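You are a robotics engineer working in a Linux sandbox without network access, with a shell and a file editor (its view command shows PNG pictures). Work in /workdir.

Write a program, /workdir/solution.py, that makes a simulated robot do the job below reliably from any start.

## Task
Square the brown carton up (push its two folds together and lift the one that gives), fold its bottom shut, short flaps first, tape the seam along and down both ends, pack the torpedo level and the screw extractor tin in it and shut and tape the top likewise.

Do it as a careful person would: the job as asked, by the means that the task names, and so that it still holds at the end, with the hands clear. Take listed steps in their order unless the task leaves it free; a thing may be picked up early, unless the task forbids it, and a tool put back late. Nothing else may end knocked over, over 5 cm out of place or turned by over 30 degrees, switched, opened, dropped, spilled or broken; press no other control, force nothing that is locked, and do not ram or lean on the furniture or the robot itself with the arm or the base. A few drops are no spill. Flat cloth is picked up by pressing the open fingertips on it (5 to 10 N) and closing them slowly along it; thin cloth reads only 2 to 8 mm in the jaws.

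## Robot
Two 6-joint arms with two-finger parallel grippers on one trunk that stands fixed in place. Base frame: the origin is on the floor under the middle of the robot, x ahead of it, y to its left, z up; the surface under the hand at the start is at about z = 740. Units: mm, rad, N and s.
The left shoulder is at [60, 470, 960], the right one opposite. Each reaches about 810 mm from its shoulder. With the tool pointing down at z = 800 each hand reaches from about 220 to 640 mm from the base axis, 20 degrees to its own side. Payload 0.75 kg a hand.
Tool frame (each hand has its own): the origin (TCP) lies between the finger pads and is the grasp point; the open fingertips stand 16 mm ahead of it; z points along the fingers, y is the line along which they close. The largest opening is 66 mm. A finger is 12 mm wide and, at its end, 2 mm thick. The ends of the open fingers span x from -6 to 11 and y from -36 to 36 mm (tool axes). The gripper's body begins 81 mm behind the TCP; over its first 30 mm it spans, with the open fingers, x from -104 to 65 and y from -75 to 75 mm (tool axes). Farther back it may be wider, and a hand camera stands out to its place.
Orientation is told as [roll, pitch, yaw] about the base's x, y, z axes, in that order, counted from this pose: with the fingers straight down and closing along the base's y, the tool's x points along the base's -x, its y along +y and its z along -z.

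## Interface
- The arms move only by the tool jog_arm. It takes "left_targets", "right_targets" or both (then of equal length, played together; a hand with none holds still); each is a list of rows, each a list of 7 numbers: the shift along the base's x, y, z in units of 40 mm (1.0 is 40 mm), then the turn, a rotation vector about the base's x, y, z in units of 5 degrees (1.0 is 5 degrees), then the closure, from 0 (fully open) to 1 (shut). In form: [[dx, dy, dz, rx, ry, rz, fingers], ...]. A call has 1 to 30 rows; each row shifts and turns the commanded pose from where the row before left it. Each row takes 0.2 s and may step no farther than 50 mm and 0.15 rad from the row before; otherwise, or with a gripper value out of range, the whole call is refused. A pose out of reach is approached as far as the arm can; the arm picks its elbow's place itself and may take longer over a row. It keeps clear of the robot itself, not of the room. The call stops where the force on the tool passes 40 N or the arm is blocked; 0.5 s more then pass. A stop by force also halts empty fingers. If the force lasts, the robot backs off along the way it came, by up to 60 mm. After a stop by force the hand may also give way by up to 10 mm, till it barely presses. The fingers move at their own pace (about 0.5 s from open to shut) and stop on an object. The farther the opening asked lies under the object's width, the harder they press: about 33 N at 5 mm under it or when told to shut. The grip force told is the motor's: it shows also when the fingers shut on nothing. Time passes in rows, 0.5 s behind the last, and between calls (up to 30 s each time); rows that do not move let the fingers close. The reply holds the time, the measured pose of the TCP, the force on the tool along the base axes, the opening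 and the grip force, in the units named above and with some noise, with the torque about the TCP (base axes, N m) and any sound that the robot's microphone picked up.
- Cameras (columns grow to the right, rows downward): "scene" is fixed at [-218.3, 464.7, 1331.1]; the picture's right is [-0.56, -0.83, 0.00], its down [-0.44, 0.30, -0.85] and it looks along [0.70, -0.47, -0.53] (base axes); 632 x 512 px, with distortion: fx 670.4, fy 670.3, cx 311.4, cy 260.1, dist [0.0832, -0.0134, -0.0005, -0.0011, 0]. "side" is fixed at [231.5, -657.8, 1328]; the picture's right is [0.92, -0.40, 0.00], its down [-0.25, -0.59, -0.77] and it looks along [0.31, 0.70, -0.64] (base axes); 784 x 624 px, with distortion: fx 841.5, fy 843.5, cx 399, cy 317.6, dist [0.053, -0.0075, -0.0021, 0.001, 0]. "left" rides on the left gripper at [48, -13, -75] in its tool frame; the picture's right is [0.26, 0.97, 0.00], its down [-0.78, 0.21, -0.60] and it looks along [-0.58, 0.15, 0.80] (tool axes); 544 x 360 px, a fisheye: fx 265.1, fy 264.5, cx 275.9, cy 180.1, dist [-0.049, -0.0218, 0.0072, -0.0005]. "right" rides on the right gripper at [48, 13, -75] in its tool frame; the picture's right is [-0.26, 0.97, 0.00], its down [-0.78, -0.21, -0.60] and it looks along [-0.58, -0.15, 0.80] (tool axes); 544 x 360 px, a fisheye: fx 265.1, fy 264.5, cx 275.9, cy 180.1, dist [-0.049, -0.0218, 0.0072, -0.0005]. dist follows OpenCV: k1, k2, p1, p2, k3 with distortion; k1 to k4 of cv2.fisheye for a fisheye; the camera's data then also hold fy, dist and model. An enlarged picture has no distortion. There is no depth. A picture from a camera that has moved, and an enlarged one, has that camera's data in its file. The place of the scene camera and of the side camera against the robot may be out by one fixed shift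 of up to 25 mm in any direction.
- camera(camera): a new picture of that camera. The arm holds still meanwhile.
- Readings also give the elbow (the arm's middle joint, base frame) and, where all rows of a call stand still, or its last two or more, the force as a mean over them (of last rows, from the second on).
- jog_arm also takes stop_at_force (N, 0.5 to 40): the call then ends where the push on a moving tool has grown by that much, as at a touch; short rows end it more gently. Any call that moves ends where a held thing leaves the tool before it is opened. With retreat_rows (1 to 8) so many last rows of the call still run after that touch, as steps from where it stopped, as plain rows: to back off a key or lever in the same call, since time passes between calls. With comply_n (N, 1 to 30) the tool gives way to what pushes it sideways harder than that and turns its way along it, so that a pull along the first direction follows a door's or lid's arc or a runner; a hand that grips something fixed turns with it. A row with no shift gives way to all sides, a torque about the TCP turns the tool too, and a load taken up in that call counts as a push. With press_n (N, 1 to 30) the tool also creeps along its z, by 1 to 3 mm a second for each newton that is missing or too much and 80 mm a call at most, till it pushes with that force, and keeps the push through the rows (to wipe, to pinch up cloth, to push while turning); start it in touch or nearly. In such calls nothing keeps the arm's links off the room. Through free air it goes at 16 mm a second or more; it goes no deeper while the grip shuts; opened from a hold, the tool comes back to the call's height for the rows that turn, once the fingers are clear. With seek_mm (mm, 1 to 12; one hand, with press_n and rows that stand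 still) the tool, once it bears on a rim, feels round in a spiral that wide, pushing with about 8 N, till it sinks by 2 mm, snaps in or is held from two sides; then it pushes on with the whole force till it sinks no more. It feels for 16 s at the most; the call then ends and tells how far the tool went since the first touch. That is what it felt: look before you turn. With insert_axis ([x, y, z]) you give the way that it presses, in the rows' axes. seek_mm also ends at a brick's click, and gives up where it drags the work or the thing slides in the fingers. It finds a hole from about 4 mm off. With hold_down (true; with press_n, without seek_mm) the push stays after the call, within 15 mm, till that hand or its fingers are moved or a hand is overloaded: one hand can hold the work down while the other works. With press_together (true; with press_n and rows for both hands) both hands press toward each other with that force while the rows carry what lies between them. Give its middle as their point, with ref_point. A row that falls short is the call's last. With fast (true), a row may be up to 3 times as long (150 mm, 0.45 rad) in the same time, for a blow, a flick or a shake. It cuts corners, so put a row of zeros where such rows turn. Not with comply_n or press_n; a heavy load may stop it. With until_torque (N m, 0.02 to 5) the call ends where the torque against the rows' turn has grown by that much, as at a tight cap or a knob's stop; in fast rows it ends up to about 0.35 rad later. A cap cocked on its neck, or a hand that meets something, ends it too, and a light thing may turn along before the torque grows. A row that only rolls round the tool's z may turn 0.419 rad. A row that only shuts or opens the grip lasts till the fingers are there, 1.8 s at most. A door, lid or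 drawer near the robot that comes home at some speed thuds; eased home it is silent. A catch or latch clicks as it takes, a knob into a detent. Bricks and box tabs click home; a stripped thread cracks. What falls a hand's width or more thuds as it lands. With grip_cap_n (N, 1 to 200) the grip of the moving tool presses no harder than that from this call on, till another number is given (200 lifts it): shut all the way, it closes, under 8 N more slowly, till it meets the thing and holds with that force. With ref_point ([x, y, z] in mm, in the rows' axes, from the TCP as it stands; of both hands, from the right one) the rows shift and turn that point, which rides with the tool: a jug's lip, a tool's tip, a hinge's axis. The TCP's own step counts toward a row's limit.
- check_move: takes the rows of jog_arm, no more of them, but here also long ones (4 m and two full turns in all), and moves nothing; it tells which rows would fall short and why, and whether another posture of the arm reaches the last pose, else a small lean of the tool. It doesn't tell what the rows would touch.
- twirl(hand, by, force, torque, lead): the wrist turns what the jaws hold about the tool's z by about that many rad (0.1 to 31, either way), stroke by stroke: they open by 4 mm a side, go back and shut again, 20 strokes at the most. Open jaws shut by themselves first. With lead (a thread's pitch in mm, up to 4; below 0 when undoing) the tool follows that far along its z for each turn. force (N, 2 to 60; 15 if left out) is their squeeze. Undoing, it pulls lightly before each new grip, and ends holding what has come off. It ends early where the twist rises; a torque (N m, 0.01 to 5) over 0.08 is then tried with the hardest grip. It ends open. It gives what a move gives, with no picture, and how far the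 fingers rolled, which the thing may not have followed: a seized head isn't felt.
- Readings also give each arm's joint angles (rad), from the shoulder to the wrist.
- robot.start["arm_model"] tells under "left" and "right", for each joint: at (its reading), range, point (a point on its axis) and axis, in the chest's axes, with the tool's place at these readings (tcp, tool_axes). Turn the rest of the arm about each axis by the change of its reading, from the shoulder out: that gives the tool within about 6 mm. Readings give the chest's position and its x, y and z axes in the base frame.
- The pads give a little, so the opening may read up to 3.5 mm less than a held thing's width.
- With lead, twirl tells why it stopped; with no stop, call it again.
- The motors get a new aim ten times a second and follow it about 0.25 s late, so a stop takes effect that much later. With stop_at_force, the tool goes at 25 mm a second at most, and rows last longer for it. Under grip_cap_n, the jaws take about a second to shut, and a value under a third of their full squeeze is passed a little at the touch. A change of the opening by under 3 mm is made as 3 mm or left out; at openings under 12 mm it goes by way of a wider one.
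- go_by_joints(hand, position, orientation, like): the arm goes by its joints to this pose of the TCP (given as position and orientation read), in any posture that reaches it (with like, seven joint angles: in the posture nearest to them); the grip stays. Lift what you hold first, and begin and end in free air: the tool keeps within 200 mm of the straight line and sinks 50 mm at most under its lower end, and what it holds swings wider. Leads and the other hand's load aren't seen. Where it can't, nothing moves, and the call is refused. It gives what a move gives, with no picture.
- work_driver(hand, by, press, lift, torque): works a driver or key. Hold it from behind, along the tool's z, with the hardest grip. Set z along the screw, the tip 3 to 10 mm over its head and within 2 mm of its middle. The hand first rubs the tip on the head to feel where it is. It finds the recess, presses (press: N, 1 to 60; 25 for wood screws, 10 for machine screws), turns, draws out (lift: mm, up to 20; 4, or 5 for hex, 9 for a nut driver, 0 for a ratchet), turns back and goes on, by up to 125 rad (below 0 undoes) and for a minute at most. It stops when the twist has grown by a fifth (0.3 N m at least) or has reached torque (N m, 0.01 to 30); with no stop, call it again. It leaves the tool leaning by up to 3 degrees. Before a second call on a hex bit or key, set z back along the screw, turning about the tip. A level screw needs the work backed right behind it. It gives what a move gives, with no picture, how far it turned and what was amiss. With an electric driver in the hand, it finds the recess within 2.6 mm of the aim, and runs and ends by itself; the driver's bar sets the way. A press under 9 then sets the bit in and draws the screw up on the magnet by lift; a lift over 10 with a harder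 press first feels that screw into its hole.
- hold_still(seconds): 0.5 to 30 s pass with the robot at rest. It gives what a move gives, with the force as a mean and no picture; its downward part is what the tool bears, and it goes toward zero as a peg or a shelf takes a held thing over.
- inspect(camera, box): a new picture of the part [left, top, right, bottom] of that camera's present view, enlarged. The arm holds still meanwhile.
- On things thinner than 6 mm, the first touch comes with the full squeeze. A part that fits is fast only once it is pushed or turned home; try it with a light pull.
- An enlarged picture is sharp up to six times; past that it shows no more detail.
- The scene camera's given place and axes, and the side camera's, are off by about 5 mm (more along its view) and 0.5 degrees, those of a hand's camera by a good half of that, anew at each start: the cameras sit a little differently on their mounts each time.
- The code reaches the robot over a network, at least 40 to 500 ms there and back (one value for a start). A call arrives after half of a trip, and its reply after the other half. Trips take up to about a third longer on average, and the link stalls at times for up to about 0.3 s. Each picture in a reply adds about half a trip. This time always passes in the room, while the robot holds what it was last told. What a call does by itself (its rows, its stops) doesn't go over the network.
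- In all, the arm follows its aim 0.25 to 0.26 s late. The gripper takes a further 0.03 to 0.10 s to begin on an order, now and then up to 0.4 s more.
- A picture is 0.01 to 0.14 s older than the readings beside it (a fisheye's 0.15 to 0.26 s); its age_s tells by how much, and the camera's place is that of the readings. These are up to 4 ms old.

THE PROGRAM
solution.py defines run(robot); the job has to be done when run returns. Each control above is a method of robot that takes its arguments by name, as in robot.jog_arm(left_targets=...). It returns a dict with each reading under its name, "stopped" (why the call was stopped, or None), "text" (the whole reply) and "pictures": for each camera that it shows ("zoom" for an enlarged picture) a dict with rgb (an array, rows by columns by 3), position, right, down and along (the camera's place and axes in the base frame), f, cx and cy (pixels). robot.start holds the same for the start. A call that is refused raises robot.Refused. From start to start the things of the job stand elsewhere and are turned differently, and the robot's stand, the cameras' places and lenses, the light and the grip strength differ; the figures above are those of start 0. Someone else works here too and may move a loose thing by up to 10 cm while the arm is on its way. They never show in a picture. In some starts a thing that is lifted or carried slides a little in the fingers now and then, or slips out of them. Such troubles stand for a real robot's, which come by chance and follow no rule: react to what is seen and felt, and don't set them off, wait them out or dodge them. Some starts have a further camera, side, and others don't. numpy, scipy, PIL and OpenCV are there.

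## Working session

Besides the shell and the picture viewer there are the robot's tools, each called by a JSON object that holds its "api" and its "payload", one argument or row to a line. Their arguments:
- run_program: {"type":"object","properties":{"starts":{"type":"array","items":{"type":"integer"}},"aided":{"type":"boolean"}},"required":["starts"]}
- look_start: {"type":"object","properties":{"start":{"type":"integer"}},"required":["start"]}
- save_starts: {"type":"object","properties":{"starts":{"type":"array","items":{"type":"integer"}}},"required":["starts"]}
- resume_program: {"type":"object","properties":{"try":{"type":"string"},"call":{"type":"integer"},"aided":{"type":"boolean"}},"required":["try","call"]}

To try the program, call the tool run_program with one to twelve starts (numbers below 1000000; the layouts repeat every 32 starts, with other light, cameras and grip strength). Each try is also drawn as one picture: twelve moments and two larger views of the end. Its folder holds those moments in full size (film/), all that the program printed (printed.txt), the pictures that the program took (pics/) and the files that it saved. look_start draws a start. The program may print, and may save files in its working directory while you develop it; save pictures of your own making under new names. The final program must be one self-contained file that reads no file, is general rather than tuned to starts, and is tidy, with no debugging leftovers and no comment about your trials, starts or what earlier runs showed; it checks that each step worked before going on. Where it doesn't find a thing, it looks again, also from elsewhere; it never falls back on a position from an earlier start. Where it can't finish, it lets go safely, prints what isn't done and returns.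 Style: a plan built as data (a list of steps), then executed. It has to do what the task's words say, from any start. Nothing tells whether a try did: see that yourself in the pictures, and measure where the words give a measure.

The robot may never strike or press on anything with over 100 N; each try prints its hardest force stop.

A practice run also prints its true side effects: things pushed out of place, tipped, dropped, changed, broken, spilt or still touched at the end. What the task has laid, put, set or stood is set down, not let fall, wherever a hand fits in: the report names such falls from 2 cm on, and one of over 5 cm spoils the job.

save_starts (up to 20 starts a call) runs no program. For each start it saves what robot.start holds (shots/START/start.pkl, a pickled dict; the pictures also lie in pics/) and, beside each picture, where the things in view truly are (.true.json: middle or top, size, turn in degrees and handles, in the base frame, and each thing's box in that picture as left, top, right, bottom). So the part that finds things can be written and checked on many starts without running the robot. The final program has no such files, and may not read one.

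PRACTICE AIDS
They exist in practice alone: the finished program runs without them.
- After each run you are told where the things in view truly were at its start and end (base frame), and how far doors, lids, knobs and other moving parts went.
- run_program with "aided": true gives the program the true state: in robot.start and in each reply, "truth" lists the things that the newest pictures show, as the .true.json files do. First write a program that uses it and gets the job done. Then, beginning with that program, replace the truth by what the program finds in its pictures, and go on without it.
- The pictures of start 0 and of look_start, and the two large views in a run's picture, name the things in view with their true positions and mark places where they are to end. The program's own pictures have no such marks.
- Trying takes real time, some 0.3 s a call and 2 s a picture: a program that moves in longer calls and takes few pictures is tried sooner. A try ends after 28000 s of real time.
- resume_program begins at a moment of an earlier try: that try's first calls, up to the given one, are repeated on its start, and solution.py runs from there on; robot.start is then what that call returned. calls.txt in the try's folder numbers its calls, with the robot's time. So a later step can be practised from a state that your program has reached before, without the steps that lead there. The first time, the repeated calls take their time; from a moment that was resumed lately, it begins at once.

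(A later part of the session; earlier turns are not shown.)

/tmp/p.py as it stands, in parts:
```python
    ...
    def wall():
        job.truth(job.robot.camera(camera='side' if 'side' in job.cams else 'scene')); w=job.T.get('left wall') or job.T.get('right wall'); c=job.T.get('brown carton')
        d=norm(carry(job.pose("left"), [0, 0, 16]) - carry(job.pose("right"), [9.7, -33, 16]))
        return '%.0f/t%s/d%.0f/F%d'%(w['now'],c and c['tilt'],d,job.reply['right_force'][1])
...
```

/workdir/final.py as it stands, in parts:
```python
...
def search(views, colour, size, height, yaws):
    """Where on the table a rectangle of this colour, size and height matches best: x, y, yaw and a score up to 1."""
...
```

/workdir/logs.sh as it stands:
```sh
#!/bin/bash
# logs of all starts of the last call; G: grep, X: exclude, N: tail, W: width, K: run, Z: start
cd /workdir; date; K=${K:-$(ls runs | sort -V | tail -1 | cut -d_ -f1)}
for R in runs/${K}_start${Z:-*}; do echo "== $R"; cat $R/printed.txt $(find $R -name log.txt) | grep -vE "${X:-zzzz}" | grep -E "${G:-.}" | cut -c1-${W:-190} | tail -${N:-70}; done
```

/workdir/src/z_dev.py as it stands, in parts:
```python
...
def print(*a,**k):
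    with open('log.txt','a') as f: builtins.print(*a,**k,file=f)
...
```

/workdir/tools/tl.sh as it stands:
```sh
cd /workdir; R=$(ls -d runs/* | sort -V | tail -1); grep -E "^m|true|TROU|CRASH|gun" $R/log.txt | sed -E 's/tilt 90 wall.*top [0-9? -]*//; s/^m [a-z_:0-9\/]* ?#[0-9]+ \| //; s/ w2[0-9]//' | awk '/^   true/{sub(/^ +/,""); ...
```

{"api": "run_program", "payload": {
  "starts": [5,10,14,23,24,26,27,3],
  "aided": true
}}

```text
start 5: the program ran to its end; ended at 1472 s after 774 calls; force stops 0; side effects: none; picture: runs/077_start5/film.png
truly, at the start (base frame, mm): brown carton middle [365.0, -68.0, 742.0], turned -104.0 degrees; torpedo level middle [439.0, 254.0, 759.0], turned 108.0 degrees; brown carton inside top [322.0, -57.0, 828.0], turned -104.0 degrees; screw extractor tin middle [275.0, 212.0, 755.0], turned 144.0 degrees; brown carton back wall middle [324.0, -233.0, 752.0], turned to 178.0 degrees (shut 90.0, open 0.0); brown carton back bottom flap middle [233.0, -210.0, 752.0], turned to 0.0 degrees (shut 90.0, open 0.0); brown carton left wall middle [374.0, -34.0, 749.0], turned to 2.0 degrees (shut 90.0, open 0.0); brown carton front bottom flap middle [274.0, -45.0, 742.0], turned to 0.0 degrees (shut 90.0, open 0.0); brown carton left bottom flap middle [287.0, -12.0, 749.0], turned to 0.0 degrees (shut 90.0, open 0.0); brown carton back top flap middle [415.0, -256.0, 752.0], turned to 0.0 degrees (shut 90.0, open 0.0); brown carton front top flap middle [457.0, -91.0, 742.0], turned to 0.0 degrees (shut 90.0, open 0.0); brown carton left top flap middle [461.0, -56.0, 749.0], turned to 0.0 degrees (shut 90.0, open 0.0); leaflet middle [682.0, -158.0, 873.0], turned -98.0 degrees
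truly, at the end (base frame, mm): brown carton middle [447.0, -37.0, 792.0], turned -27.0 degrees; brown carton back top flap middle [388.0, -154.0, 843.0], turned to 90.0 degrees (shut 90.0, open 0.0); brown carton back wall middle [368.0, -192.0, 792.0], turned to 90.2 degrees (shut 90.0, open 0.0); brown carton right top flap middle [478.0, -150.0, 839.0], turned to 90.0 degrees (shut 90.0, open 0.0); brown carton left top flap middle [337.0, -79.0, 839.0], turned to 90.0 degrees (shut 90.0, open 0.0); brown carton front top flap middle [427.0, -76.0, 843.0], turned to 90.3 degrees (shut 90.0, open 0.0); brown carton right wall middle [516.0, -170.0, 792.0], turned to 89.8 degrees (shut 90.0, open 0.0); red tape gun middle [544.0, -464.0, 769.0], turned 1.0 degrees; brown carton left wall middle [299.0, -60.0, 792.0], turned to 89.8 degrees (shut 90.0, open 0.0); leaflet middle [694.0, -160.0, 873.0], turned -96.0 degrees
truly, parts that move: brown carton back wall turns from 90 (shut) to 0 (open) degrees: 178 at the start, 45 to 178 on the way, 90.2 at the end; brown carton back bottom flap turns from 90 (shut) to 0 (open) degrees: 0 at the start, -1.4 to 90.5 on the way, 90 at the end; brown carton left wall turns from 90 (shut) to 0 (open) degrees: 2 at the start, 2 to 135 on the way, 89.8 at the end; brown carton front bottom flap turns from 90 (shut) to 0 (open) degrees: 0 at the start, -1.3 to 90.5 on the way, 90 at the end; brown carton left bottom flap turns from 90 (shut) to 0 (open) degrees: 0 at the start, 0 to 127.7 on the way, 89.8 at the end; brown carton back top flap turns from 90 (shut) to 0 (open) degrees: 0 at the start, -0.9 to 90.3 on the way, 90 at the end; brown carton front top flap turns from 90 (shut) to 0 (open) degrees: 0 at the start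, -1.9 to 90.3 on the way, 90.3 at the end; brown carton left top flap turns from 90 (shut) to 0 (open) degrees: 0 at the start, 0 to 128.4 on the way, 90 at the end

start 10: the program ran to its end; ended at 846 s after 455 calls; force stops 2, the hardest at 40 N; side effects: pa carton right is still touched; pa carton left is still touched; picture: runs/077_start10/film.png
truly, at the start (base frame, mm): brown carton middle [370.0, -215.0, 742.0], turned -90.0 degrees; torpedo level middle [317.0, 5.0, 759.0], turned -19.0 degrees; brown carton inside top [325.0, -215.0, 828.0], turned -90.0 degrees; screw extractor tin middle [534.0, -29.0, 755.0], turned 50.0 degrees; brown carton back top flap middle [464.0, -385.0, 752.0], turned to 0.0 degrees (shut 90.0, open 0.0); brown carton back wall middle [370.0, -385.0, 752.0], turned to 178.0 degrees (shut 90.0, open 0.0); brown carton left wall middle [370.0, -180.0, 749.0], turned to 2.0 degrees (shut 90.0, open 0.0); brown carton right top flap middle [460.0, -420.0, 745.0], turned to -0.0 degrees (shut 90.0, open 0.0); brown carton right wall middle [370.0, -420.0, 745.0], turned to 2.0 degrees (shut 90.0, open 0.0); brown carton left bottom flap middle [280.0, -180.0, 749.0], turned to 0.0 degrees (shut 90.0, open 0.0); brown carton left top flap middle [460.0, -180.0, 749.0], turned to 0.0 degrees (shut 90.0, open 0.0); brown carton back bottom flap middle [276.0, -385.0, 752.0], turned to 0.0 degrees (shut 90.0, open 0.0); brown carton right bottom flap middle [280.0, -420.0, 745.0], turned to -0.0 degrees (shut 90.0, open 0.0); brown carton front bottom flap middle [276.0, -215.0, 742.0], turned to 0.0 degrees (shut 90.0, open 0.0); brown carton front top flap middle [464.0, -215.0, 742.0], turned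 to 0.0 degrees (shut 90.0, open 0.0); red tape gun middle [413.0, -663.0, 769.0], turned 5.0 degrees
truly, at the end (base frame, mm): brown carton middle [372.0, -211.0, 881.0], turned -23.0 degrees; torpedo level middle [542.0, 401.0, 759.0], turned -1.0 degrees; brown carton inside top [406.0, -132.0, 925.0], turned -23.0 degrees; screw extractor tin middle [534.0, 331.0, 755.0], turned -1.0 degrees; brown carton left bottom flap middle [333.0, -100.0, 931.0], turned to 89.9 degrees (shut 90.0, open 0.0); brown carton right bottom flap middle [477.0, -162.0, 925.0], turned to 89.9 degrees (shut 90.0, open 0.0); brown carton left wall middle [291.0, -84.0, 886.0], turned to 91.1 degrees (shut 90.0, open 0.0); brown carton right wall middle [516.0, -177.0, 876.0], turned to 91.1 degrees (shut 90.0, open 0.0); brown carton front bottom flap middle [390.0, -172.0, 931.0], turned to 90.2 degrees (shut 90.0, open 0.0); brown carton back bottom flap middle [420.0, -90.0, 931.0], turned to 90.2 degrees (shut 90.0, open 0.0); brown carton left top flap middle [287.0, -82.0, 796.0], turned to -1.0 degrees (shut 90.0, open 0.0); brown carton back wall middle [435.0, -50.0, 881.0], turned to 88.9 degrees (shut 90.0, open 0.0); brown carton right top flap middle [512.0, -176.0, 786.0], turned to 1.4 degrees (shut 90.0, open 0.0); brown carton front top flap middle [367.0, -212.0, 787.0], turned to -3.0 degrees (shut 90.0, open 0.0); brown carton back top flap middle [431.0, -50.0, 787.0], turned to 2.9 degrees (shut 90.0, open 0.0); leaflet middle [759.0, -280.0, 873.0], turned -90.0 degrees
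truly, parts that move: brown carton back top flap turns from 90 (shut) to 0 (open) degrees: 0 at the start, -20.6 to 6 on the way, 2.9 at the end; brown carton back wall turns from 90 (shut) to 0 (open) degrees: 178 at the start, 45 to 178 on the way, 88.9 at the end; brown carton left wall turns from 90 (shut) to 0 (open) degrees: 2 at the start, 2 to 135 on the way, 91.1 at the end; brown carton right top flap turns from 90 (shut) to 0 (open) degrees: -0 at the start, -0 to 2 on the way, 1.4 at the end; brown carton right wall turns from 90 (shut) to 0 (open) degrees: 2 at the start, 2 to 135 on the way, 91.1 at the end; brown carton left bottom flap turns from 90 (shut) to 0 (open) degrees: 0 at the start, 0 to 129.1 on the way, 89.9 at the end; brown carton left top flap turns from 90 (shut) to 0 (open) degrees: 0 at the start, -5.1 to 0 on the way, -1 at the end; brown carton back bottom flap turns from 90 (shut) to 0 (open) degrees: 0 at the start, 0 to 90.3 on the way, 90.2 at the end

start 14: the program ran to its end; ended at 645 s after 363 calls; force stops 3, the hardest at 40 N; side effects: pa carton front bottom is still touched; picture: runs/077_start14/film.png
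truly, at the start (base frame, mm): brown carton middle [295.0, -70.0, 742.0], turned -85.0 degrees; torpedo level middle [466.0, 81.0, 759.0], turned -95.0 degrees; brown carton inside top [251.0, -74.0, 828.0], turned -85.0 degrees; screw extractor tin middle [569.0, 10.0, 755.0], turned 102.0 degrees; brown carton back wall middle [311.0, -239.0, 752.0], turned to 178.0 degrees (shut 90.0, open 0.0); brown carton back top flap middle [405.0, -230.0, 752.0], turned to 0.0 degrees (shut 90.0, open 0.0); brown carton right wall middle [315.0, -274.0, 745.0], turned to 2.0 degrees (shut 90.0, open 0.0); brown carton right top flap middle [404.0, -265.0, 745.0], turned to -0.0 degrees (shut 90.0, open 0.0); brown carton left top flap middle [381.0, -26.0, 749.0], turned to 0.0 degrees (shut 90.0, open 0.0); brown carton back bottom flap middle [218.0, -248.0, 752.0], turned to 0.0 degrees (shut 90.0, open 0.0); brown carton left wall middle [292.0, -35.0, 749.0], turned to 2.0 degrees (shut 90.0, open 0.0); brown carton right bottom flap middle [225.0, -282.0, 745.0], turned to -0.0 degrees (shut 90.0, open 0.0); brown carton front top flap middle [388.0, -61.0, 742.0], turned to 0.0 degrees (shut 90.0, open 0.0); brown carton left bottom flap middle [202.0, -43.0, 749.0], turned to 0.0 degrees (shut 90.0, open 0.0); brown carton front bottom flap middle [202.0, -78.0, 742.0], turned to 0.0 degrees (shut 90.0, open 0.0); leaflet middle [724.0, -292.0, 873.0], turned -79.0 degrees
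truly, at the end (base frame, mm): brown carton middle [398.0, -166.0, 876.0], turned -19.0 degrees; torpedo level middle [486.0, 403.0, 759.0], turned 0.0 degrees; brown carton inside top [426.0, -84.0, 920.0], turned -19.0 degrees; screw extractor tin middle [543.0, 332.0, 755.0], turned -179.0 degrees; brown carton left bottom flap middle [351.0, -57.0, 922.0], turned to 90.0 degrees (shut 90.0, open 0.0); brown carton right bottom flap middle [499.0, -109.0, 922.0], turned to 90.0 degrees (shut 90.0, open 0.0); brown carton left wall middle [309.0, -44.0, 875.0], turned to 91.0 degrees (shut 90.0, open 0.0); brown carton front bottom flap middle [412.0, -125.0, 926.0], turned to 90.2 degrees (shut 90.0, open 0.0); brown carton right wall middle [540.0, -123.0, 875.0], turned to 91.0 degrees (shut 90.0, open 0.0); brown carton back bottom flap middle [438.0, -41.0, 925.0], turned to 90.2 degrees (shut 90.0, open 0.0); brown carton left top flap middle [309.0, -44.0, 785.0], turned to 0.0 degrees (shut 90.0, open 0.0); brown carton back wall middle [451.0, -1.0, 874.0], turned to 89.0 degrees (shut 90.0, open 0.0); brown carton right top flap middle [540.0, -124.0, 785.0], turned to 0.0 degrees (shut 90.0, open 0.0); brown carton front top flap middle [396.0, -171.0, 783.0], turned to -6.3 degrees (shut 90.0, open 0.0); leaflet middle [724.0, -292.0, 873.0], turned -79.0 degrees
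truly, parts that move: brown carton back wall turns from 90 (shut) to 0 (open) degrees: 178 at the start, 45 to 178 on the way, 89 at the end; brown carton back top flap turns from 90 (shut) to 0 (open) degrees: 0 at the start, -7.4 to 13.4 on the way, 13.4 at the end; brown carton right wall turns from 90 (shut) to 0 (open) degrees: 2 at the start, 2 to 135 on the way, 91 at the end; brown carton right top flap turns from 90 (shut) to 0 (open) degrees: -0 at the start, -0 to -0 on the way, 0 at the end; brown carton left top flap turns from 90 (shut) to 0 (open) degrees: 0 at the start, 0 to 0 on the way, 0 at the end; brown carton back bottom flap turns from 90 (shut) to 0 (open) degrees: 0 at the start, 0 to 90.3 on the way, 90.2 at the end; brown carton left wall turns from 90 (shut) to 0 (open) degrees: 2 at the start, 2 to 135 on the way, 91 at the end; brown carton right bottom flap turns from 90 (shut) to 0 (open) degrees: -0 at the start, -0 to 159.4 on the way, 90 at the end

start 23: the program ran to its end; ended at 857 s after 458 calls; force stops 2, the hardest at 43 N; side effects: pa carton right bottom is still touched; picture: runs/077_start23/film.png
truly, at the start (base frame, mm): brown carton middle [470.0, -65.0, 742.0], turned -90.0 degrees; torpedo level middle [383.0, 206.0, 759.0], turned -122.0 degrees; brown carton inside top [425.0, -65.0, 828.0], turned -90.0 degrees; screw extractor tin middle [679.0, 181.0, 755.0], turned -157.0 degrees; brown carton left bottom flap middle [380.0, -30.0, 749.0], turned to 0.0 degrees (shut 90.0, open 0.0); brown carton front bottom flap middle [376.0, -65.0, 742.0], turned to 0.0 degrees (shut 90.0, open 0.0); brown carton back bottom flap middle [376.0, -235.0, 752.0], turned to 0.0 degrees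 (shut 90.0, open 0.0); brown carton left wall middle [470.0, -30.0, 749.0], turned to 2.0 degrees (shut 90.0, open 0.0); brown carton right bottom flap middle [380.0, -270.0, 745.0], turned to -0.0 degrees (shut 90.0, open 0.0); brown carton back wall middle [470.0, -235.0, 752.0], turned to 178.0 degrees (shut 90.0, open 0.0); brown carton right wall middle [470.0, -270.0, 745.0], turned to 2.0 degrees (shut 90.0, open 0.0); brown carton left top flap middle [560.0, -30.0, 749.0], turned to 0.0 degrees (shut 90.0, open 0.0); brown carton front top flap middle [564.0, -65.0, 742.0], turned to 0.0 degrees (shut 90.0, open 0.0); brown carton back top flap middle [564.0, -235.0, 752.0], turned to 0.0 degrees (shut 90.0, open 0.0)
truly, at the end (base frame, mm): brown carton middle [360.0, -169.0, 877.0], turned -21.0 degrees; torpedo level middle [544.0, 401.0, 759.0], turned 179.0 degrees; brown carton inside top [391.0, -88.0, 921.0], turned -21.0 degrees; screw extractor tin middle [542.0, 329.0, 755.0], turned 179.0 degrees; brown carton left bottom flap middle [319.0, -61.0, 924.0], turned to 89.9 degrees (shut 90.0, open 0.0); brown carton right bottom flap middle [477.0, -119.0, 894.0], turned to 132.2 degrees (shut 90.0, open 0.0); brown carton left wall middle [278.0, -45.0, 878.0], turned to 88.8 degrees (shut 90.0, open 0.0); brown carton right wall middle [506.0, -131.0, 876.0], turned to 88.8 degrees (shut 90.0, open 0.0); brown carton front bottom flap middle [376.0, -129.0, 927.0], turned to 90.2 degrees (shut 90.0, open 0.0); brown carton back bottom flap middle [410.0, -48.0, 927.0], turned to 90.2 degrees (shut 90.0, open 0.0); brown carton left top flap middle [278.0, -45.0, 788.0], turned to 0.3 degrees (shut 90.0, open 0.0); brown carton back wall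 middle [424.0, -7.0, 877.0], turned to 91.2 degrees (shut 90.0, open 0.0); brown carton right top flap middle [506.0, -131.0, 786.0], turned to -0.0 degrees (shut 90.0, open 0.0); brown carton front top flap middle [358.0, -174.0, 784.0], turned to -7.7 degrees (shut 90.0, open 0.0); brown carton back top flap middle [421.0, -13.0, 783.0], turned to 8.4 degrees (shut 90.0, open 0.0); leaflet middle [859.0, -130.0, 873.0], turned -90.0 degrees
truly, parts that move: brown carton left bottom flap turns from 90 (shut) to 0 (open) degrees: 0 at the start, 0 to 126.3 on the way, 89.9 at the end; brown carton front bottom flap turns from 90 (shut) to 0 (open) degrees: 0 at the start, -4 to 90.4 on the way, 90.2 at the end; brown carton back bottom flap turns from 90 (shut) to 0 (open) degrees: 0 at the start, -5.8 to 90.3 on the way, 90.2 at the end; brown carton left wall turns from 90 (shut) to 0 (open) degrees: 2 at the start, 2 to 135 on the way, 88.8 at the end; brown carton right bottom flap turns from 90 (shut) to 0 (open) degrees: -0 at the start, -0 to 166.1 on the way, 132.2 at the end; brown carton back wall turns from 90 (shut) to 0 (open) degrees: 178 at the start, 45 to 178 on the way, 91.2 at the end; brown carton right wall turns from 90 (shut) to 0 (open) degrees: 2 at the start, 2 to 135 on the way, 88.8 at the end; brown carton left top flap turns from 90 (shut) to 0 (open) degrees: 0 at the start, 0 to 0.4 on the way, 0.3 at the end

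start 24: the program ran to its end; ended at 1043 s after 538 calls; force stops 0; side effects: none; picture: runs/077_start24/film.png
truly, at the start (base frame, mm): brown carton middle [420.0, -165.0, 742.0], turned -90.0 degrees; torpedo level middle [654.0, 104.0, 759.0], turned -88.0 degrees; brown carton inside top [375.0, -165.0, 828.0], turned -90.0 degrees; screw extractor tin middle [353.0, 1.0, 755.0], turned -172.0 degrees; brown carton back wall middle [420.0, -335.0, 752.0], turned to 178.0 degrees (shut 90.0, open 0.0); brown carton back bottom flap middle [326.0, -335.0, 752.0], turned to 0.0 degrees (shut 90.0, open 0.0); brown carton front bottom flap middle [326.0, -165.0, 742.0], turned to 0.0 degrees (shut 90.0, open 0.0); brown carton back top flap middle [514.0, -335.0, 752.0], turned to 0.0 degrees (shut 90.0, open 0.0); brown carton left bottom flap middle [330.0, -130.0, 749.0], turned to 0.0 degrees (shut 90.0, open 0.0); brown carton left wall middle [420.0, -130.0, 749.0], turned to 2.0 degrees (shut 90.0, open 0.0); brown carton front top flap middle [514.0, -165.0, 742.0], turned to 0.0 degrees (shut 90.0, open 0.0); brown carton left top flap middle [510.0, -130.0, 749.0], turned to 0.0 degrees (shut 90.0, open 0.0); red tape gun middle [463.0, -613.0, 769.0], turned 5.0 degrees
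truly, at the end (base frame, mm): brown carton middle [355.0, -206.0, 876.0], turned -22.0 degrees; torpedo level middle [539.0, 403.0, 759.0], turned 1.0 degrees; brown carton inside top [389.0, -126.0, 921.0], turned -22.0 degrees; screw extractor tin middle [536.0, 332.0, 755.0], turned 179.0 degrees; brown carton front bottom flap middle [372.0, -166.0, 927.0], turned to 90.2 degrees (shut 90.0, open 0.0); brown carton left bottom flap middle [314.0, -94.0, 923.0], turned to 90.0 degrees (shut 90.0, open 0.0); brown carton back bottom flap middle [401.0, -84.0, 926.0], turned to 90.3 degrees (shut 90.0, open 0.0); brown carton front top flap middle [355.0, -207.0, 783.0], turned to -0.7 degrees (shut 90.0, open 0.0); brown carton left wall middle [274.0, -79.0, 876.0], turned to 91.5 degrees (shut 90.0, open 0.0); brown carton back wall middle [418.0, -44.0, 876.0], turned to 88.5 degrees (shut 90.0, open 0.0); brown carton left top flap middle [273.0, -79.0, 786.0], turned to -1.2 degrees (shut 90.0, open 0.0); red tape gun middle [514.0, -568.0, 769.0], turned 11.0 degrees; brown carton back top flap middle [420.0, -39.0, 782.0], turned to -8.5 degrees (shut 90.0, open 0.0)
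truly, parts that move: brown carton back wall turns from 90 (shut) to 0 (open) degrees: 178 at the start, 45 to 178 on the way, 88.5 at the end; brown carton back bottom flap turns from 90 (shut) to 0 (open) degrees: 0 at the start, 0 to 90.3 on the way, 90.3 at the end; brown carton front bottom flap turns from 90 (shut) to 0 (open) degrees: 0 at the start, 0 to 90.4 on the way, 90.2 at the end; brown carton back top flap turns from 90 (shut) to 0 (open) degrees: 0 at the start, -20.2 to 5.3 on the way, -8.5 at the end; brown carton left bottom flap turns from 90 (shut) to 0 (open) degrees: 0 at the start, 0 to 130.6 on the way, 90 at the end; brown carton left wall turns from 90 (shut) to 0 (open) degrees: 2 at the start, 2 to 135 on the way, 91.5 at the end; brown carton front top flap turns from 90 (shut) to 0 (open) degrees: 0 at the start, -1.7 to 9.8 on the way, -0.7 at the end; brown carton left top flap turns from 90 (shut) to 0 (open) degrees: 0 at the start, -2.9 to 0 on the way, -1.2 at the end

start 26: the program ran to its end; ended at 1004 s after 540 calls; force stops 0; side effects: none; picture: runs/077_start26/film.png
truly, at the start (base frame, mm): brown carton middle [406.0, -239.0, 742.0], turned -95.0 degrees; torpedo level middle [286.0, -8.0, 759.0], turned 136.0 degrees; brown carton inside top [361.0, -235.0, 828.0], turned -95.0 degrees; screw extractor tin middle [533.0, 32.0, 755.0], turned 82.0 degrees; brown carton back wall middle [391.0, -408.0, 752.0], turned to 178.0 degrees (shut 90.0, open 0.0); brown carton back bottom flap middle [298.0, -400.0, 752.0], turned to 0.0 degrees (shut 90.0, open 0.0); brown carton right wall middle [388.0, -444.0, 745.0], turned to 2.0 degrees (shut 90.0, open 0.0); brown carton right bottom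 flap middle [299.0, -436.0, 745.0], turned to -0.0 degrees (shut 90.0, open 0.0); brown carton back top flap middle [485.0, -416.0, 752.0], turned to 0.0 degrees (shut 90.0, open 0.0); brown carton front bottom flap middle [312.0, -231.0, 742.0], turned to 0.0 degrees (shut 90.0, open 0.0); brown carton right top flap middle [478.0, -451.0, 745.0], turned to -0.0 degrees (shut 90.0, open 0.0); brown carton left wall middle [409.0, -204.0, 749.0], turned to 2.0 degrees (shut 90.0, open 0.0); brown carton left bottom flap middle [319.0, -197.0, 749.0], turned to 0.0 degrees (shut 90.0, open 0.0); brown carton front top flap middle [499.0, -247.0, 742.0], turned to 0.0 degrees (shut 90.0, open 0.0); brown carton left top flap middle [498.0, -212.0, 749.0], turned to 0.0 degrees (shut 90.0, open 0.0); red tape gun middle [309.0, -631.0, 769.0], turned 3.0 degrees
truly, at the end (base frame, mm): brown carton middle [354.0, -188.0, 876.0], turned -27.0 degrees; torpedo level middle [540.0, 402.0, 759.0], turned -180.0 degrees; brown carton inside top [393.0, -110.0, 921.0], turned -27.0 degrees; screw extractor tin middle [538.0, 334.0, 755.0], turned -1.0 degrees; brown carton front bottom flap middle [374.0, -149.0, 927.0], turned to 90.2 degrees (shut 90.0, open 0.0); brown carton right bottom flap middle [462.0, -146.0, 923.0], turned to 90.2 degrees (shut 90.0, open 0.0); brown carton right wall middle [501.0, -164.0, 876.0], turned to 91.1 degrees (shut 90.0, open 0.0); brown carton back bottom flap middle [410.0, -70.0, 927.0], turned to 90.3 degrees (shut 90.0, open 0.0); brown carton left bottom flap middle [322.0, -74.0, 923.0], turned to 90.0 degrees (shut 90.0, open 0.0); brown carton front top flap middle [355.0, -188.0, 783.0], turned to 0.8 degrees (shut 90.0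, open 0.0); brown carton right top flap middle [501.0, -164.0, 787.0], turned to 0.0 degrees (shut 90.0, open 0.0); brown carton left wall middle [283.0, -55.0, 876.0], turned to 91.1 degrees (shut 90.0, open 0.0); brown carton back wall middle [429.0, -31.0, 876.0], turned to 88.9 degrees (shut 90.0, open 0.0); brown carton left top flap middle [283.0, -55.0, 787.0], turned to -0.0 degrees (shut 90.0, open 0.0); leaflet middle [704.0, -303.0, 873.0], turned -85.0 degrees; red tape gun middle [510.0, -567.0, 769.0], turned 12.0 degrees
truly, parts that move: brown carton back wall turns from 90 (shut) to 0 (open) degrees: 178 at the start, 45 to 178 on the way, 88.9 at the end; brown carton back bottom flap turns from 90 (shut) to 0 (open) degrees: 0 at the start, -1.6 to 90.4 on the way, 90.3 at the end; brown carton right wall turns from 90 (shut) to 0 (open) degrees: 2 at the start, 2 to 135 on the way, 91.1 at the end; brown carton right bottom flap turns from 90 (shut) to 0 (open) degrees: -0 at the start, -0 to 162.6 on the way, 90.2 at the end; brown carton back top flap turns from 90 (shut) to 0 (open) degrees: 0 at the start, -1.3 to 4.7 on the way, 0.2 at the end; brown carton front bottom flap turns from 90 (shut) to 0 (open) degrees: 0 at the start, -1.5 to 90.4 on the way, 90.2 at the end; brown carton right top flap turns from 90 (shut) to 0 (open) degrees: -0 at the start, -0 to -0 on the way, 0 at the end; brown carton left wall turns from 90 (shut) to 0 (open) degrees: 2 at the start, 2 to 135 on the way, 91.1 at the end

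start 27: the program ran to its end; ended at 642 s after 368 calls; force stops 0; side effects: pa carton back bottom is still touched; pa carton front bottom is still touched; picture: runs/077_start27/film.png
truly, at the start (base frame, mm): brown carton middle [420.0, -65.0, 742.0], turned -90.0 degrees; torpedo level middle [617.0, 55.0, 759.0], turned 100.0 degrees; brown carton inside top [375.0, -65.0, 828.0], turned -90.0 degrees; screw extractor tin middle [599.0, 206.0, 755.0], turned 18.0 degrees; brown carton left bottom flap middle [330.0, -30.0, 749.0], turned to 0.0 degrees (shut 90.0, open 0.0); brown carton front bottom flap middle [326.0, -65.0, 742.0], turned to 0.0 degrees (shut 90.0, open 0.0); brown carton left wall middle [420.0, -30.0, 749.0], turned to 2.0 degrees (shut 90.0, open 0.0); brown carton back bottom flap middle [326.0, -235.0, 752.0], turned to 0.0 degrees (shut 90.0, open 0.0); brown carton right bottom flap middle [330.0, -270.0, 745.0], turned to -0.0 degrees (shut 90.0, open 0.0); brown carton back wall middle [420.0, -235.0, 752.0], turned to 178.0 degrees (shut 90.0, open 0.0); brown carton left top flap middle [510.0, -30.0, 749.0], turned to 0.0 degrees (shut 90.0, open 0.0); brown carton right wall middle [420.0, -270.0, 745.0], turned to 2.0 degrees (shut 90.0, open 0.0); brown carton front top flap middle [514.0, -65.0, 742.0], turned to 0.0 degrees (shut 90.0, open 0.0); brown carton back top flap middle [514.0, -235.0, 752.0], turned to 0.0 degrees (shut 90.0, open 0.0); brown carton right top flap middle [510.0, -270.0, 745.0], turned to -0.0 degrees (shut 90.0, open 0.0)
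truly, at the end (base frame, mm): brown carton middle [332.0, -181.0, 876.0], turned -29.0 degrees; torpedo level middle [338.0, 337.0, 759.0], turned -180.0 degrees; brown carton inside top [374.0, -105.0, 921.0], turned -29.0 degrees; screw extractor tin middle [540.0, 340.0, 755.0], turned 1.0 degrees; brown carton left bottom flap middle [303.0, -65.0, 923.0], turned to 90.0 degrees (shut 90.0, open 0.0); brown carton left wall middle [265.0, -46.0, 876.0], turned to 91.2 degrees (shut 90.0, open 0.0); brown carton back bottom flap middle [391.0, -65.0, 927.0], turned to 90.3 degrees (shut 90.0, open 0.0); brown carton front bottom flap middle [353.0, -143.0, 927.0], turned to 90.3 degrees (shut 90.0, open 0.0); brown carton back wall middle [412.0, -27.0, 876.0], turned to 88.8 degrees (shut 90.0, open 0.0); brown carton right bottom flap middle [441.0, -143.0, 923.0], turned to 90.1 degrees (shut 90.0, open 0.0); red tape gun middle [498.0, -632.0, 767.0], turned 95.0 degrees; brown carton left top flap middle [265.0, -46.0, 786.0], turned to -0.0 degrees (shut 90.0, open 0.0); brown carton back top flap middle [412.0, -28.0, 783.0], turned to 1.0 degrees (shut 90.0, open 0.0); brown carton front top flap middle [332.0, -182.0, 783.0], turned to -1.0 degrees (shut 90.0, open 0.0); brown carton right wall middle [479.0, -163.0, 876.0], turned to 91.2 degrees (shut 90.0, open 0.0); brown carton right top flap middle [479.0, -163.0, 787.0], turned to 0.0 degrees (shut 90.0, open 0.0)
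truly, parts that move: brown carton left bottom flap turns from 90 (shut) to 0 (open) degrees: 0 at the start, 0 to 123.9 on the way, 90 at the end; brown carton front bottom flap turns from 90 (shut) to 0 (open) degrees: 0 at the start, 0 to 90.4 on the way, 90.3 at the end; brown carton left wall turns from 90 (shut) to 0 (open) degrees: 2 at the start, 2 to 135 on the way, 91.2 at the end; brown carton back bottom flap turns from 90 (shut) to 0 (open) degrees: 0 at the start, 0 to 90.4 on the way, 90.3 at the end; brown carton right bottom flap turns from 90 (shut) to 0 (open) degrees: -0 at the start, -0 to 162.4 on the way, 90.1 at the end; brown carton back wall turns from 90 (shut) to 0 (open) degrees: 178 at the start, 45 to 178 on the way, 88.8 at the end; brown carton left top flap turns from 90 (shut) to 0 (open) degrees: 0 at the start, 0 to 0 on the way, -0 at the end; brown carton right wall turns from 90 (shut) to 0 (open) degrees: 2 at the start, 2 to 135 on the way, 91.2 at the end

start 3: the program ran to its end; ended at 722 s after 394 calls; force stops 2, the hardest at 40 N; side effects: pa carton back bottom is still touched; pa carton front bottom is still touched; picture: runs/077_start3/film.png
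truly, at the start (base frame, mm): brown carton middle [418.0, -4.0, 742.0], turned -92.0 degrees; torpedo level middle [353.0, 262.0, 759.0], turned 47.0 degrees; brown carton inside top [374.0, -2.0, 828.0], turned -92.0 degrees; screw extractor tin middle [515.0, 284.0, 755.0], turned -47.0 degrees; brown carton back bottom flap middle [318.0, -170.0, 752.0], turned to 0.0 degrees (shut 90.0, open 0.0); brown carton front bottom flap middle [324.0, 0.0, 742.0], turned to 0.0 degrees (shut 90.0, open 0.0); brown carton back wall middle [412.0, -173.0, 752.0], turned to 178.0 degrees (shut 90.0, open 0.0); brown carton left bottom flap middle [330.0, 35.0, 749.0], turned to 0.0 degrees (shut 90.0, open 0.0); brown carton left wall middle [419.0, 31.0, 749.0], turned to 2.0 degrees (shut 90.0, open 0.0); brown carton back top flap middle [505.0, -177.0, 752.0], turned to 0.0 degrees (shut 90.0, open 0.0); brown carton front top flap middle [512.0, -7.0, 742.0], turned to 0.0 degrees (shut 90.0, open 0.0); brown carton left top flap middle [509.0, 28.0, 749.0], turned to 0.0 degrees (shut 90.0, open 0.0); leaflet middle [726.0, -15.0, 873.0], turned -84.0 degrees
truly, at the end (base frame, mm): brown carton middle [332.0, -175.0, 876.0], turned -29.0 degrees; torpedo level middle [542.0, 402.0, 759.0], turned 0.0 degrees; brown carton inside top [374.0, -99.0, 921.0], turned -29.0 degrees; screw extractor tin middle [537.0, 334.0, 755.0], turned 0.0 degrees; brown carton left bottom flap middle [303.0, -59.0, 923.0], turned to 90.0 degrees (shut 90.0, open 0.0); brown carton back bottom flap middle [391.0, -59.0, 927.0], turned to 90.3 degrees (shut 90.0, open 0.0); brown carton left wall middle [265.0, -40.0, 876.0], turned to 91.6 degrees (shut 90.0, open 0.0); brown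 carton front bottom flap middle [353.0, -137.0, 927.0], turned to 90.3 degrees (shut 90.0, open 0.0); brown carton back wall middle [411.0, -21.0, 876.0], turned to 88.4 degrees (shut 90.0, open 0.0); brown carton right bottom flap middle [440.0, -137.0, 923.0], turned to 90.0 degrees (shut 90.0, open 0.0); brown carton left top flap middle [265.0, -40.0, 786.0], turned to -0.0 degrees (shut 90.0, open 0.0); brown carton back top flap middle [411.0, -21.0, 783.0], turned to 1.3 degrees (shut 90.0, open 0.0); brown carton front top flap middle [332.0, -176.0, 783.0], turned to -0.8 degrees (shut 90.0, open 0.0); brown carton right wall middle [479.0, -156.0, 876.0], turned to 91.6 degrees (shut 90.0, open 0.0); leaflet middle [726.0, -15.0, 873.0], turned -84.0 degrees
truly, parts that move: brown carton back bottom flap turns from 90 (shut) to 0 (open) degrees: 0 at the start, 0 to 90.3 on the way, 90.3 at the end; brown carton front bottom flap turns from 90 (shut) to 0 (open) degrees: 0 at the start, 0 to 90.3 on the way, 90.3 at the end; brown carton back wall turns from 90 (shut) to 0 (open) degrees: 178 at the start, 45 to 178 on the way, 88.4 at the end; brown carton left bottom flap turns from 90 (shut) to 0 (open) degrees: 0 at the start, 0 to 132.2 on the way, 90 at the end; brown carton left wall turns from 90 (shut) to 0 (open) degrees: 2 at the start, 2 to 135 on the way, 91.6 at the end; brown carton back top flap turns from 90 (shut) to 0 (open) degrees: 0 at the start, -1 to 4.8 on the way, 1.3 at the end; brown carton front top flap turns from 90 (shut) to 0 (open) degrees: 0 at the start, -1.4 to 3.7 on the way, -0.8 at the end; brown carton left top flap turns from 90 (shut) to 0 (open) degrees: 0 at the start, 0 to 0 on the way, -0 at the end
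```

```bash
cd /workdir; G='TROUBLE|CHECK|END|CRASH|HALT|APART|Not done' N=30 W=150 ./logs.sh; cat > tools/tx.py <<'EOF'
import glob,re,sys
for f in sorted(glob.glob('/workdir/runs/%s_*/log.txt'%sys.argv[1])):
    L=open(f).read().split('\n'); out=[]
    for a,b in zip(L,L[1:]):
        m=re.search(r'roller \((-?\d+) (-?\d+) (-?\d+)\)',b)
        if m and a.startswith('m tape') and '| r(' in a:
            x,y,z=map(int,m.groups())
            if (131<=abs(y)<=141 and z<5) or (abs(y)<145 and z<15): out.append('%d@%d,%d%s'%(x,y,z,'*' if 'rip' in a else ''))
        if a.startswith('  tape '): out.append(a.split()[-1])
        if a.startswith('STEP') and 'tape the' in a: out.append('\n   ')
    print(f.split('/')[-2],' '.join(out))
EOF
python3 tools/tx.py $(ls runs | sort -V | tail -1 | cut -d_ -f1)
```

```text
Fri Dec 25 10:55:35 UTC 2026
== runs/077_start10
  APART 412.1 -14.0
CHECK FAILED
CHECK FAILED
TROUBLE stopped in row 3 (left hand): the force on the tool passed its limit at 40 N (the readings are from after the stop); the
CHECK FAILED
TROUBLE stopped in row 3 (right hand): the force on the tool passed its limit at 40 N (the readings are from after the stop); th
HALT
END t=846/1237 troubles 5
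== runs/077_start14
  APART 412.9 -12.1
CHECK FAILED
CHECK FAILED
TROUBLE stopped in row 4 (right hand): the force on the tool passed its limit at 40 N (the readings are from after the stop); th
TROUBLE stopped in row 5 (right hand): the force on the tool passed its limit at 40 N (the readings are from after the stop); th
TROUBLE stopped in row 5 (right hand): the force on the tool passed its limit at 40 N (the readings are from after the stop); th
HALT
END t=645/963 troubles 5
== runs/077_start23
  APART 413.3 -11.6
CHECK FAILED
CHECK FAILED
CHECK FAILED
TROUBLE stopped in row 3 (right hand): the force on the tool passed its limit at 42 N (the readings are from after the stop); th
TROUBLE stopped in row 3 (right hand): the force on the tool passed its limit at 43 N (the readings are from after the stop); th
HALT
END t=857/1329 troubles 5
== runs/077_start24
  APART 412.5 -11.5
CHECK FAILED
CHECK FAILED
CHECK FAILED
CHECK FAILED
Not done: lay the tape gun down and check the bottom's tape; turn the carton back; turn the carton over; pack the tin; pack the level; fold the top's 
END t=1043/1622 troubles 4
== runs/077_start26
  APART 410.5 -12.4
CHECK FAILED
CHECK FAILED
CHECK FAILED
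CHECK FAILED
Not done: lay the tape gun down and check the bottom's tape; turn the carton back; turn the carton over; pack the tin; pack the level; fold the top's 
END t=1004/1503 troubles 4
== runs/077_start27
  APART 411.2 -11.8
TROUBLE stopped in row 15 (right hand): the held thing left the tool; the commanded pose is now the measured one
TROUBLE the tape gun can't be gripped where it lies
TROUBLE the tape gun is not found twice in one place
TROUBLE the tape gun is not found twice in one place
TROUBLE the tape gun is not found twice in one place
HALT
END t=642/901 troubles 5
== runs/077_start3
  APART 410.5 -1.6
  APART 409.1 -1.2
TROUBLE stopped in row 4 (left hand): the force on the tool passed its limit at 40 N (the readings are from after the stop); the
  APART 410.5 -11.3
TROUBLE stopped in row 3 (left hand): the force on the tool passed its limit at 40 N (the readings are from after the stop); the
TROUBLE the tape gun can't be gripped where it lies
TROUBLE the tape gun is not found twice in one place
TROUBLE the tape gun is not found twice in one place
HALT
END t=721/1020 troubles 5
== runs/077_start5
  APART 410.6 -11.7
CHECK FAILED
CHECK FAILED
TROUBLE stopped in row 5 (left hand): the held thing left the tool; the commanded pose is now the measured one
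CHECK FAILED
END t=1471/2149 troubles 4
077_start10 
    2@-136,-68 4@-136,-18* -3@-97,11* -3@23,11* -2@136,-4* -8@95,11 -20@69,12* -26@138,-23* -34@140,-60 ..########## ####.####### #.. ### 
    7@-135,-67 14@-135,-18* 6@-93,11* 7@19,12* 4@135,1* -1@92,11 -10@66,13* -26@141,-19* -35@144,-48 .########### ############ #.. ### 
    -10@-135,-74 -3@-137,-25* -7@-113,14 -10@-95,12* -7@20,12* 2@130,2* -5@94,9 -11@71,9* -3@132,2 -53@140,-1 -59@138,4 ..########## ############ #.. ###
077_start14 
    -3@-136,-68 7@-134,-7* -8@-90,12* 1@26,12* -6@143,-6* -11@99,10* -20@72,14* -26@138,-20 -37@139,-69 ..########## ####.####### ... ### 
    2@-136,-68 12@-135,-8* -3@-90,11* 2@24,12* 1@143,-8* -4@128,7 -48@143,-43 -47@144,-38 ..########## #####.###### ... ###
077_start23 
    -1@-142,-58 -8@-137,-73 2@-137,-11* -3@-84,12* -8@31,12* -15@143,0 -20@100,10 -40@74,13 -38@139,-24 -46@140,-71 ..#########. #####.#####. ... ### 
    2@-136,-74 9@-136,-11* 0@-87,11* 1@29,11* 3@140,0* -2@96,11* -17@70,14* -30@141,-25* -42@143,-65 ..########## ############ #.. ### 
    -15@-137,-68 -4@-136,-6* -14@-85,12* -11@29,12 -14@142,1* -17@99,11 -35@74,14 -22@139,-21 -30@138,-69 ..########## #####.###### #.. ###
077_start24 
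    -5@-142,-60 -5@-137,-69 0@-134,-8* -11@-85,11* -4@28,12* -6@141,-1* -8@97,11* -20@73,14* -21@138,-19 -29@139,-70 ..########## ############ ... ### 
    4@-133,-67 16@-131,-3* 1@-90,12* 9@29,12* 5@138,-1* 1@94,11* -13@68,14* -18@142,-27* -52@142,-60 .########### ####.####### ##. ### 
    -13@-131,-65 -2@-131,-6* -15@-84,11 -9@26,10 -12@137,2* -21@99,8 -31@73,11* -40@144,-25* -55@141,-62 ..########## ####.####### ##. ### 
    -2@-131,-71 5@-131,-22* -4@-84,11* -4@31,12* -7@137,0* -12@97,9 -23@71,11* -34@143,-27* -49@139,-64 .########### ####.####### ##. ###
077_start26 
    -4@-136,-67 6@-134,-17* -3@-92,11* -5@22,11* -7@137,-6* -8@94,10* -17@69,13* -15@137,-28* -26@140,-80 .########### ####.####### ##. ### 
    3@-136,-64 17@-136,-13* 7@-96,11* 4@16,12* 2@133,1* 0@89,11* -11@66,13* -24@138,-26* -35@140,-68 ..########## ####.####### ##. ### 
    -9@-136,-71 -3@-135,-20* -14@-94,11* -6@20,11* -9@130,4* -16@91,10 -23@67,11 -39@138,-28 -47@139,-72 .########### ####.####### ##. ### 
    -2@-137,-75 7@-134,-25* -1@-113,14 -6@-96,12* 3@16,12* -5@138,-8* -8@92,10* -17@67,12* -27@140,-28* -37@142,-72 .########### ####.####### ##. ###
077_start27 
    -8@-136,-67 3@-135,-3* -9@-91,11* -9@29,12* -6@138,-4* -11@97,11* -12@137,-25* -19@138,-76
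077_start3 
    -2@-135,-72 4@-135,-22* -5@-108,13 -4@-89,12* 2@23,12*
077_start5 
    -9@-135,-72 -3@-135,-23* -4@-94,11* -5@26,12* -11@137,-7* -10@93,11* -23@69,13* -26@138,-25* -32@139,-69 ############ #####.###### #.. ### 
    6@-136,-71 15@-137,-24* 5@-90,12* 7@22,11* 3@138,-6* 0@89,11* -8@66,11* 3@143,-8* -16@137,-25* -27@138,-68 .########### #####.###### ##. ### 
    -6@-135,-70 1@-136,-20* -14@-95,12* -15@20,11 -15@137,-4* -17@95,10 -22@71,13* -2@137,-19* -11@137,-68* ############ ####.####### ### ### 
    -1@-136,-27* -4@-110,13 -9@-96,11* -5@17,10* -4@126,6* -12@90,10* -13@70,12* -15@136,-18* ############ ##.#.####### #.# ### 
    9@-135,-30* 11@-107,12 5@-97,10* 4@10,10* 6@125,8* -1@89,9* -9@66,11* 1@144,-9* -7@138,-27* ############ ####.####### ### ###
```

```bash
cd /workdir; cat > tools/tl2.sh <<'EOF'
# tl2.sh run_start nth : the nth taping, one line a move
awk -v n=$2 '/^STEP (11|21)/{c++} /^STEP (12|22)/{if(c==n) exit} c==n' /workdir/runs/$1/log.txt | grep -E "^m|true|TROU|CRASH|gun" | sed -E 's/tilt 90 wall.*top [0-9? -]*//; s/^m [a-z_:0-9\/]* ?#[0-9]+ \| //; s/ w2[0-9]//; s/TEXT //; s/ z8[0-9]+ \|//; s/ #[0-9]+$//' | awk '/^   true/{sub(/^ +true/,""); print " " $0; next}{printf "%s",$0}' | grep -v "^l" | cut -c1-180 | tail -${N:-40}
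EOF
chmod +x tools/tl2.sh; N=12 tools/tl2.sh 077_start26 1; echo; N=12 tools/tl2.sh 077_start14 1; echo; N=11 tools/tl2.sh 077_start5 3
```

```text
r(519 -185 1128) e(-5 -3 4) F(12 2 17) heard: rip  (390 -111) 63 inhand (2 -4 44)(5 -15 0) roller (-3 -92 11) lean -7 side -0 steer 6
r(438 -138 1121) e(-9 0 2) F(10 2 15) heard: rip, rip  (390 -111) 63 inhand (0 -8 48)(1 -15 -2) roller (-5 22 11) lean -13 side -1 steer 2
r(140 16 1056) e(-16 1 -13)(-3 0 3) F(3 -10 -5) heard: rip  (394 -104) 63 inhand (1 -5 46)(-1 -13 1) roller (-7 137 -6) lean 59 side -3 steer -3
r(126 21 1068) e(-5 -3 12) F(1 0 1)  (394 -104) 63 inhand (1 -5 45)(-1 -13 1) roller (-5 148 11) lean 61 side -1 steer -3
r(173 4 1061) e(20 -7 4)(-2 -4 -2) F(-4 13 -1) heard: rip  (394 -104) 63 inhand (-1 -5 45)(0 -13 1) roller (-8 94 10) lean 63 side 0 steer 1
r(173 4 1021) e(20 -7 10)(-5 -6 -1) F(-1 3 11) heard: rip  (394 -104) 63 inhand (-1 31 56)(-7 -16 11) roller (-17 69 13) lean 78 side -7 steer 1
r(136 36 1052) e(0 4 -4) F(0 0 -12) heard: rip  (393 -105) 63 inhand (-2 -12 55)(1 -16 -1) roller (2 153 -15) lean 57 side 0 steer 2
r(165 13 1057) e(8 -7 0) F(-10 17 -5) heard: rip  (393 -105) 63 inhand (-10 -33 58)(4 -18 -8) roller (-15 137 -28) lean 49 side -0 steer 7
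r(168 9 1009) e(10 -12 -1) F(-8 3 1)  (393 -105) 63 inhand (-14 -39 65)(5 -21 -10) roller (-26 140 -80) lean 46 side -1 steer 10
r(213 -17 1061) e(6 -7 6) F(-4 14 -1)  (394 -105) 63 inhand (-13 -37 66)(5 -21 -9) roller (-25 159 -60) lean 23 side -4 steer 9
r(160 18 1182) e(-2 2 6) F(2 -13 -12) heard: snap  (394 -105) 63 inhand (-3 -24 55)(0 -16 -5) roller (-4 218 59) lean 25 side -2 steer 1
  ? inhand (-1 -22 52)(1 -16 -4) roller (7 216 60) lean 25 side -1 steer 2

r(524 -171 1126) e(-3 -4 0) F(16 7 18) heard: rip  (388 -106) 65 inhand (5 -9 3)(1 1 -2) roller (-8 -90 12) lean -9 side -0 steer 2
r(441 -125 1117) e(-8 1 -4) F(14 7 15) heard: rip, rip  (388 -106) 65 inhand (3 -16 -3)(3 2 -4) roller (1 26 12) lean -15 side -1 steer 4
r(136 21 1054) e(-17 1 -15)(-3 0 4) F(5 -15 -6) heard: rip  (389 -103) 65 inhand (1 -7 7)(0 1 -1) roller (-6 143 -6) lean 57 side -3 steer -3
r(119 25 1070) e(-8 -2 12)(-1 -1 3) F(0 1 0)  (389 -103) 65 inhand (2 -6 8)(0 1 -1) roller (-6 156 13) lean 59 side -1 steer -3
r(170 8 1060) e(21 -7 3)(-3 -3 -2) F(-5 17 1) heard: rip  (389 -103) 65 inhand (1 -7 6)(0 2 -1) roller (-11 99 10) lean 61 side -1 steer 2
r(173 7 1025) e(24 -8 14)(-5 -6 -1) F(-2 4 13) heard: rip  (388 -105) 65 inhand (4 27 20)(-7 -2 9) roller (-20 72 14) lean 75 side -10 steer 1
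r(132 39 1049) e(0 2 -9) F(1 0 -12)  (389 -102) 65 inhand (0 -18 24)(1 -3 -4) roller (-12 160 -19) lean 55 side -2 steer 4
r(165 18 1060) e(11 -6 2) F(-10 20 -3)  (390 -102) 65 inhand (-5 -33 29)(6 -6 -8) roller (-26 138 -20) lean 49 side 1 steer 13
r(166 13 1014) e(13 -12 2)(0 0 -3) F(-7 6 3) heard: snap  (390 -102) 65 inhand (-6 -36 34)(7 -8 -9) roller (-37 139 -69) lean 47 side -0 steer 15
r(212 -12 1059) e(8 -8 3)(-1 0 -3) F(-4 9 -5)  (390 -102) 65 inhand (-4 -33 31)(7 -7 -8) roller (-36 155 -57) lean 25 side -5 steer 13
r(159 22 1186) e(0 2 9) F(3 -18 -16)  (390 -102) 65 inhand (3 -19 16)(2 -1 -4) roller (-9 212 69) lean 26 side -1 steer 4
  ? inhand (5 -18 17)(2 -1 -4) roller (-7 212 69) lean 26 side -1 steer 4

r(431 -136 1116) e(-8 1 -2) F(14 4 15) heard: snap  (383 -102) 64 inhand (1 -10 12)(0 -3 -3) roller (-15 20 11) lean -14 side -1 steer 1
r(132 15 1054) e(-17 2 -15)(-3 0 3) F(4 -14 -6) heard: snap, rip  (384 -101) 64 inhand (1 -4 16)(-1 -4 0) roller (-15 137 -4) lean 58 side -4 steer -3
r(115 20 1066) e(-8 -2 10) F(-1 4 1)  (384 -101) 64 inhand (1 -2 17)(-1 -4 1) roller (-16 149 13) lean 60 side -2 steer -1
r(165 2 1060) e(20 -7 4)(-2 -3 -2) F(-4 14 -1)  (384 -101) 64 inhand (0 -4 15)(0 -3 0) roller (-17 95 10) lean 61 side -1 steer 3
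r(167 3 1024) e(22 -6 14)(-5 -6 0) F(-3 6 13) heard: rip  (383 -103) 64 inhand (2 29 26)(-8 -6 10) roller (-22 71 13) lean 75 side -10 steer 1
r(128 34 1049) e(0 3 -7) F(1 -1 -12) heard: rip  (383 -103) 64 inhand (-1 -9 18)(0 -4 -2) roller (1 151 -12) lean 57 side 0 steer 1
r(154 15 1059) e(4 -3 2) F(-12 22 -4) heard: rip  (383 -103) 64 inhand (-3 -25 14)(1 -2 -7) roller (-2 137 -19) lean 50 side 2 steer 2
r(155 8 1013) e(5 -10 3)(2 2 -2) F(-10 7 3) heard: rip  (383 -103) 64 inhand (-4 -27 15)(2 -3 -7) roller (-11 137 -68) lean 48 side 2 steer 4
r(204 -18 1061) e(5 -6 8) F(-5 18 0) heard: snap  (383 -103) 64 inhand (-3 -26 14)(2 -3 -7) roller (-10 147 -53) lean 26 side 1 steer 4
r(153 15 1183) e(0 1 8) F(2 -17 -14)  (383 -103) 64 inhand (1 -14 3)(-2 1 -4) roller (9 207 68) lean 26 side 3 steer -2
  ? inhand (1 -14 3)(-3 2 -4) roller (9 210 69) lean 26 side 3 steer -4
```

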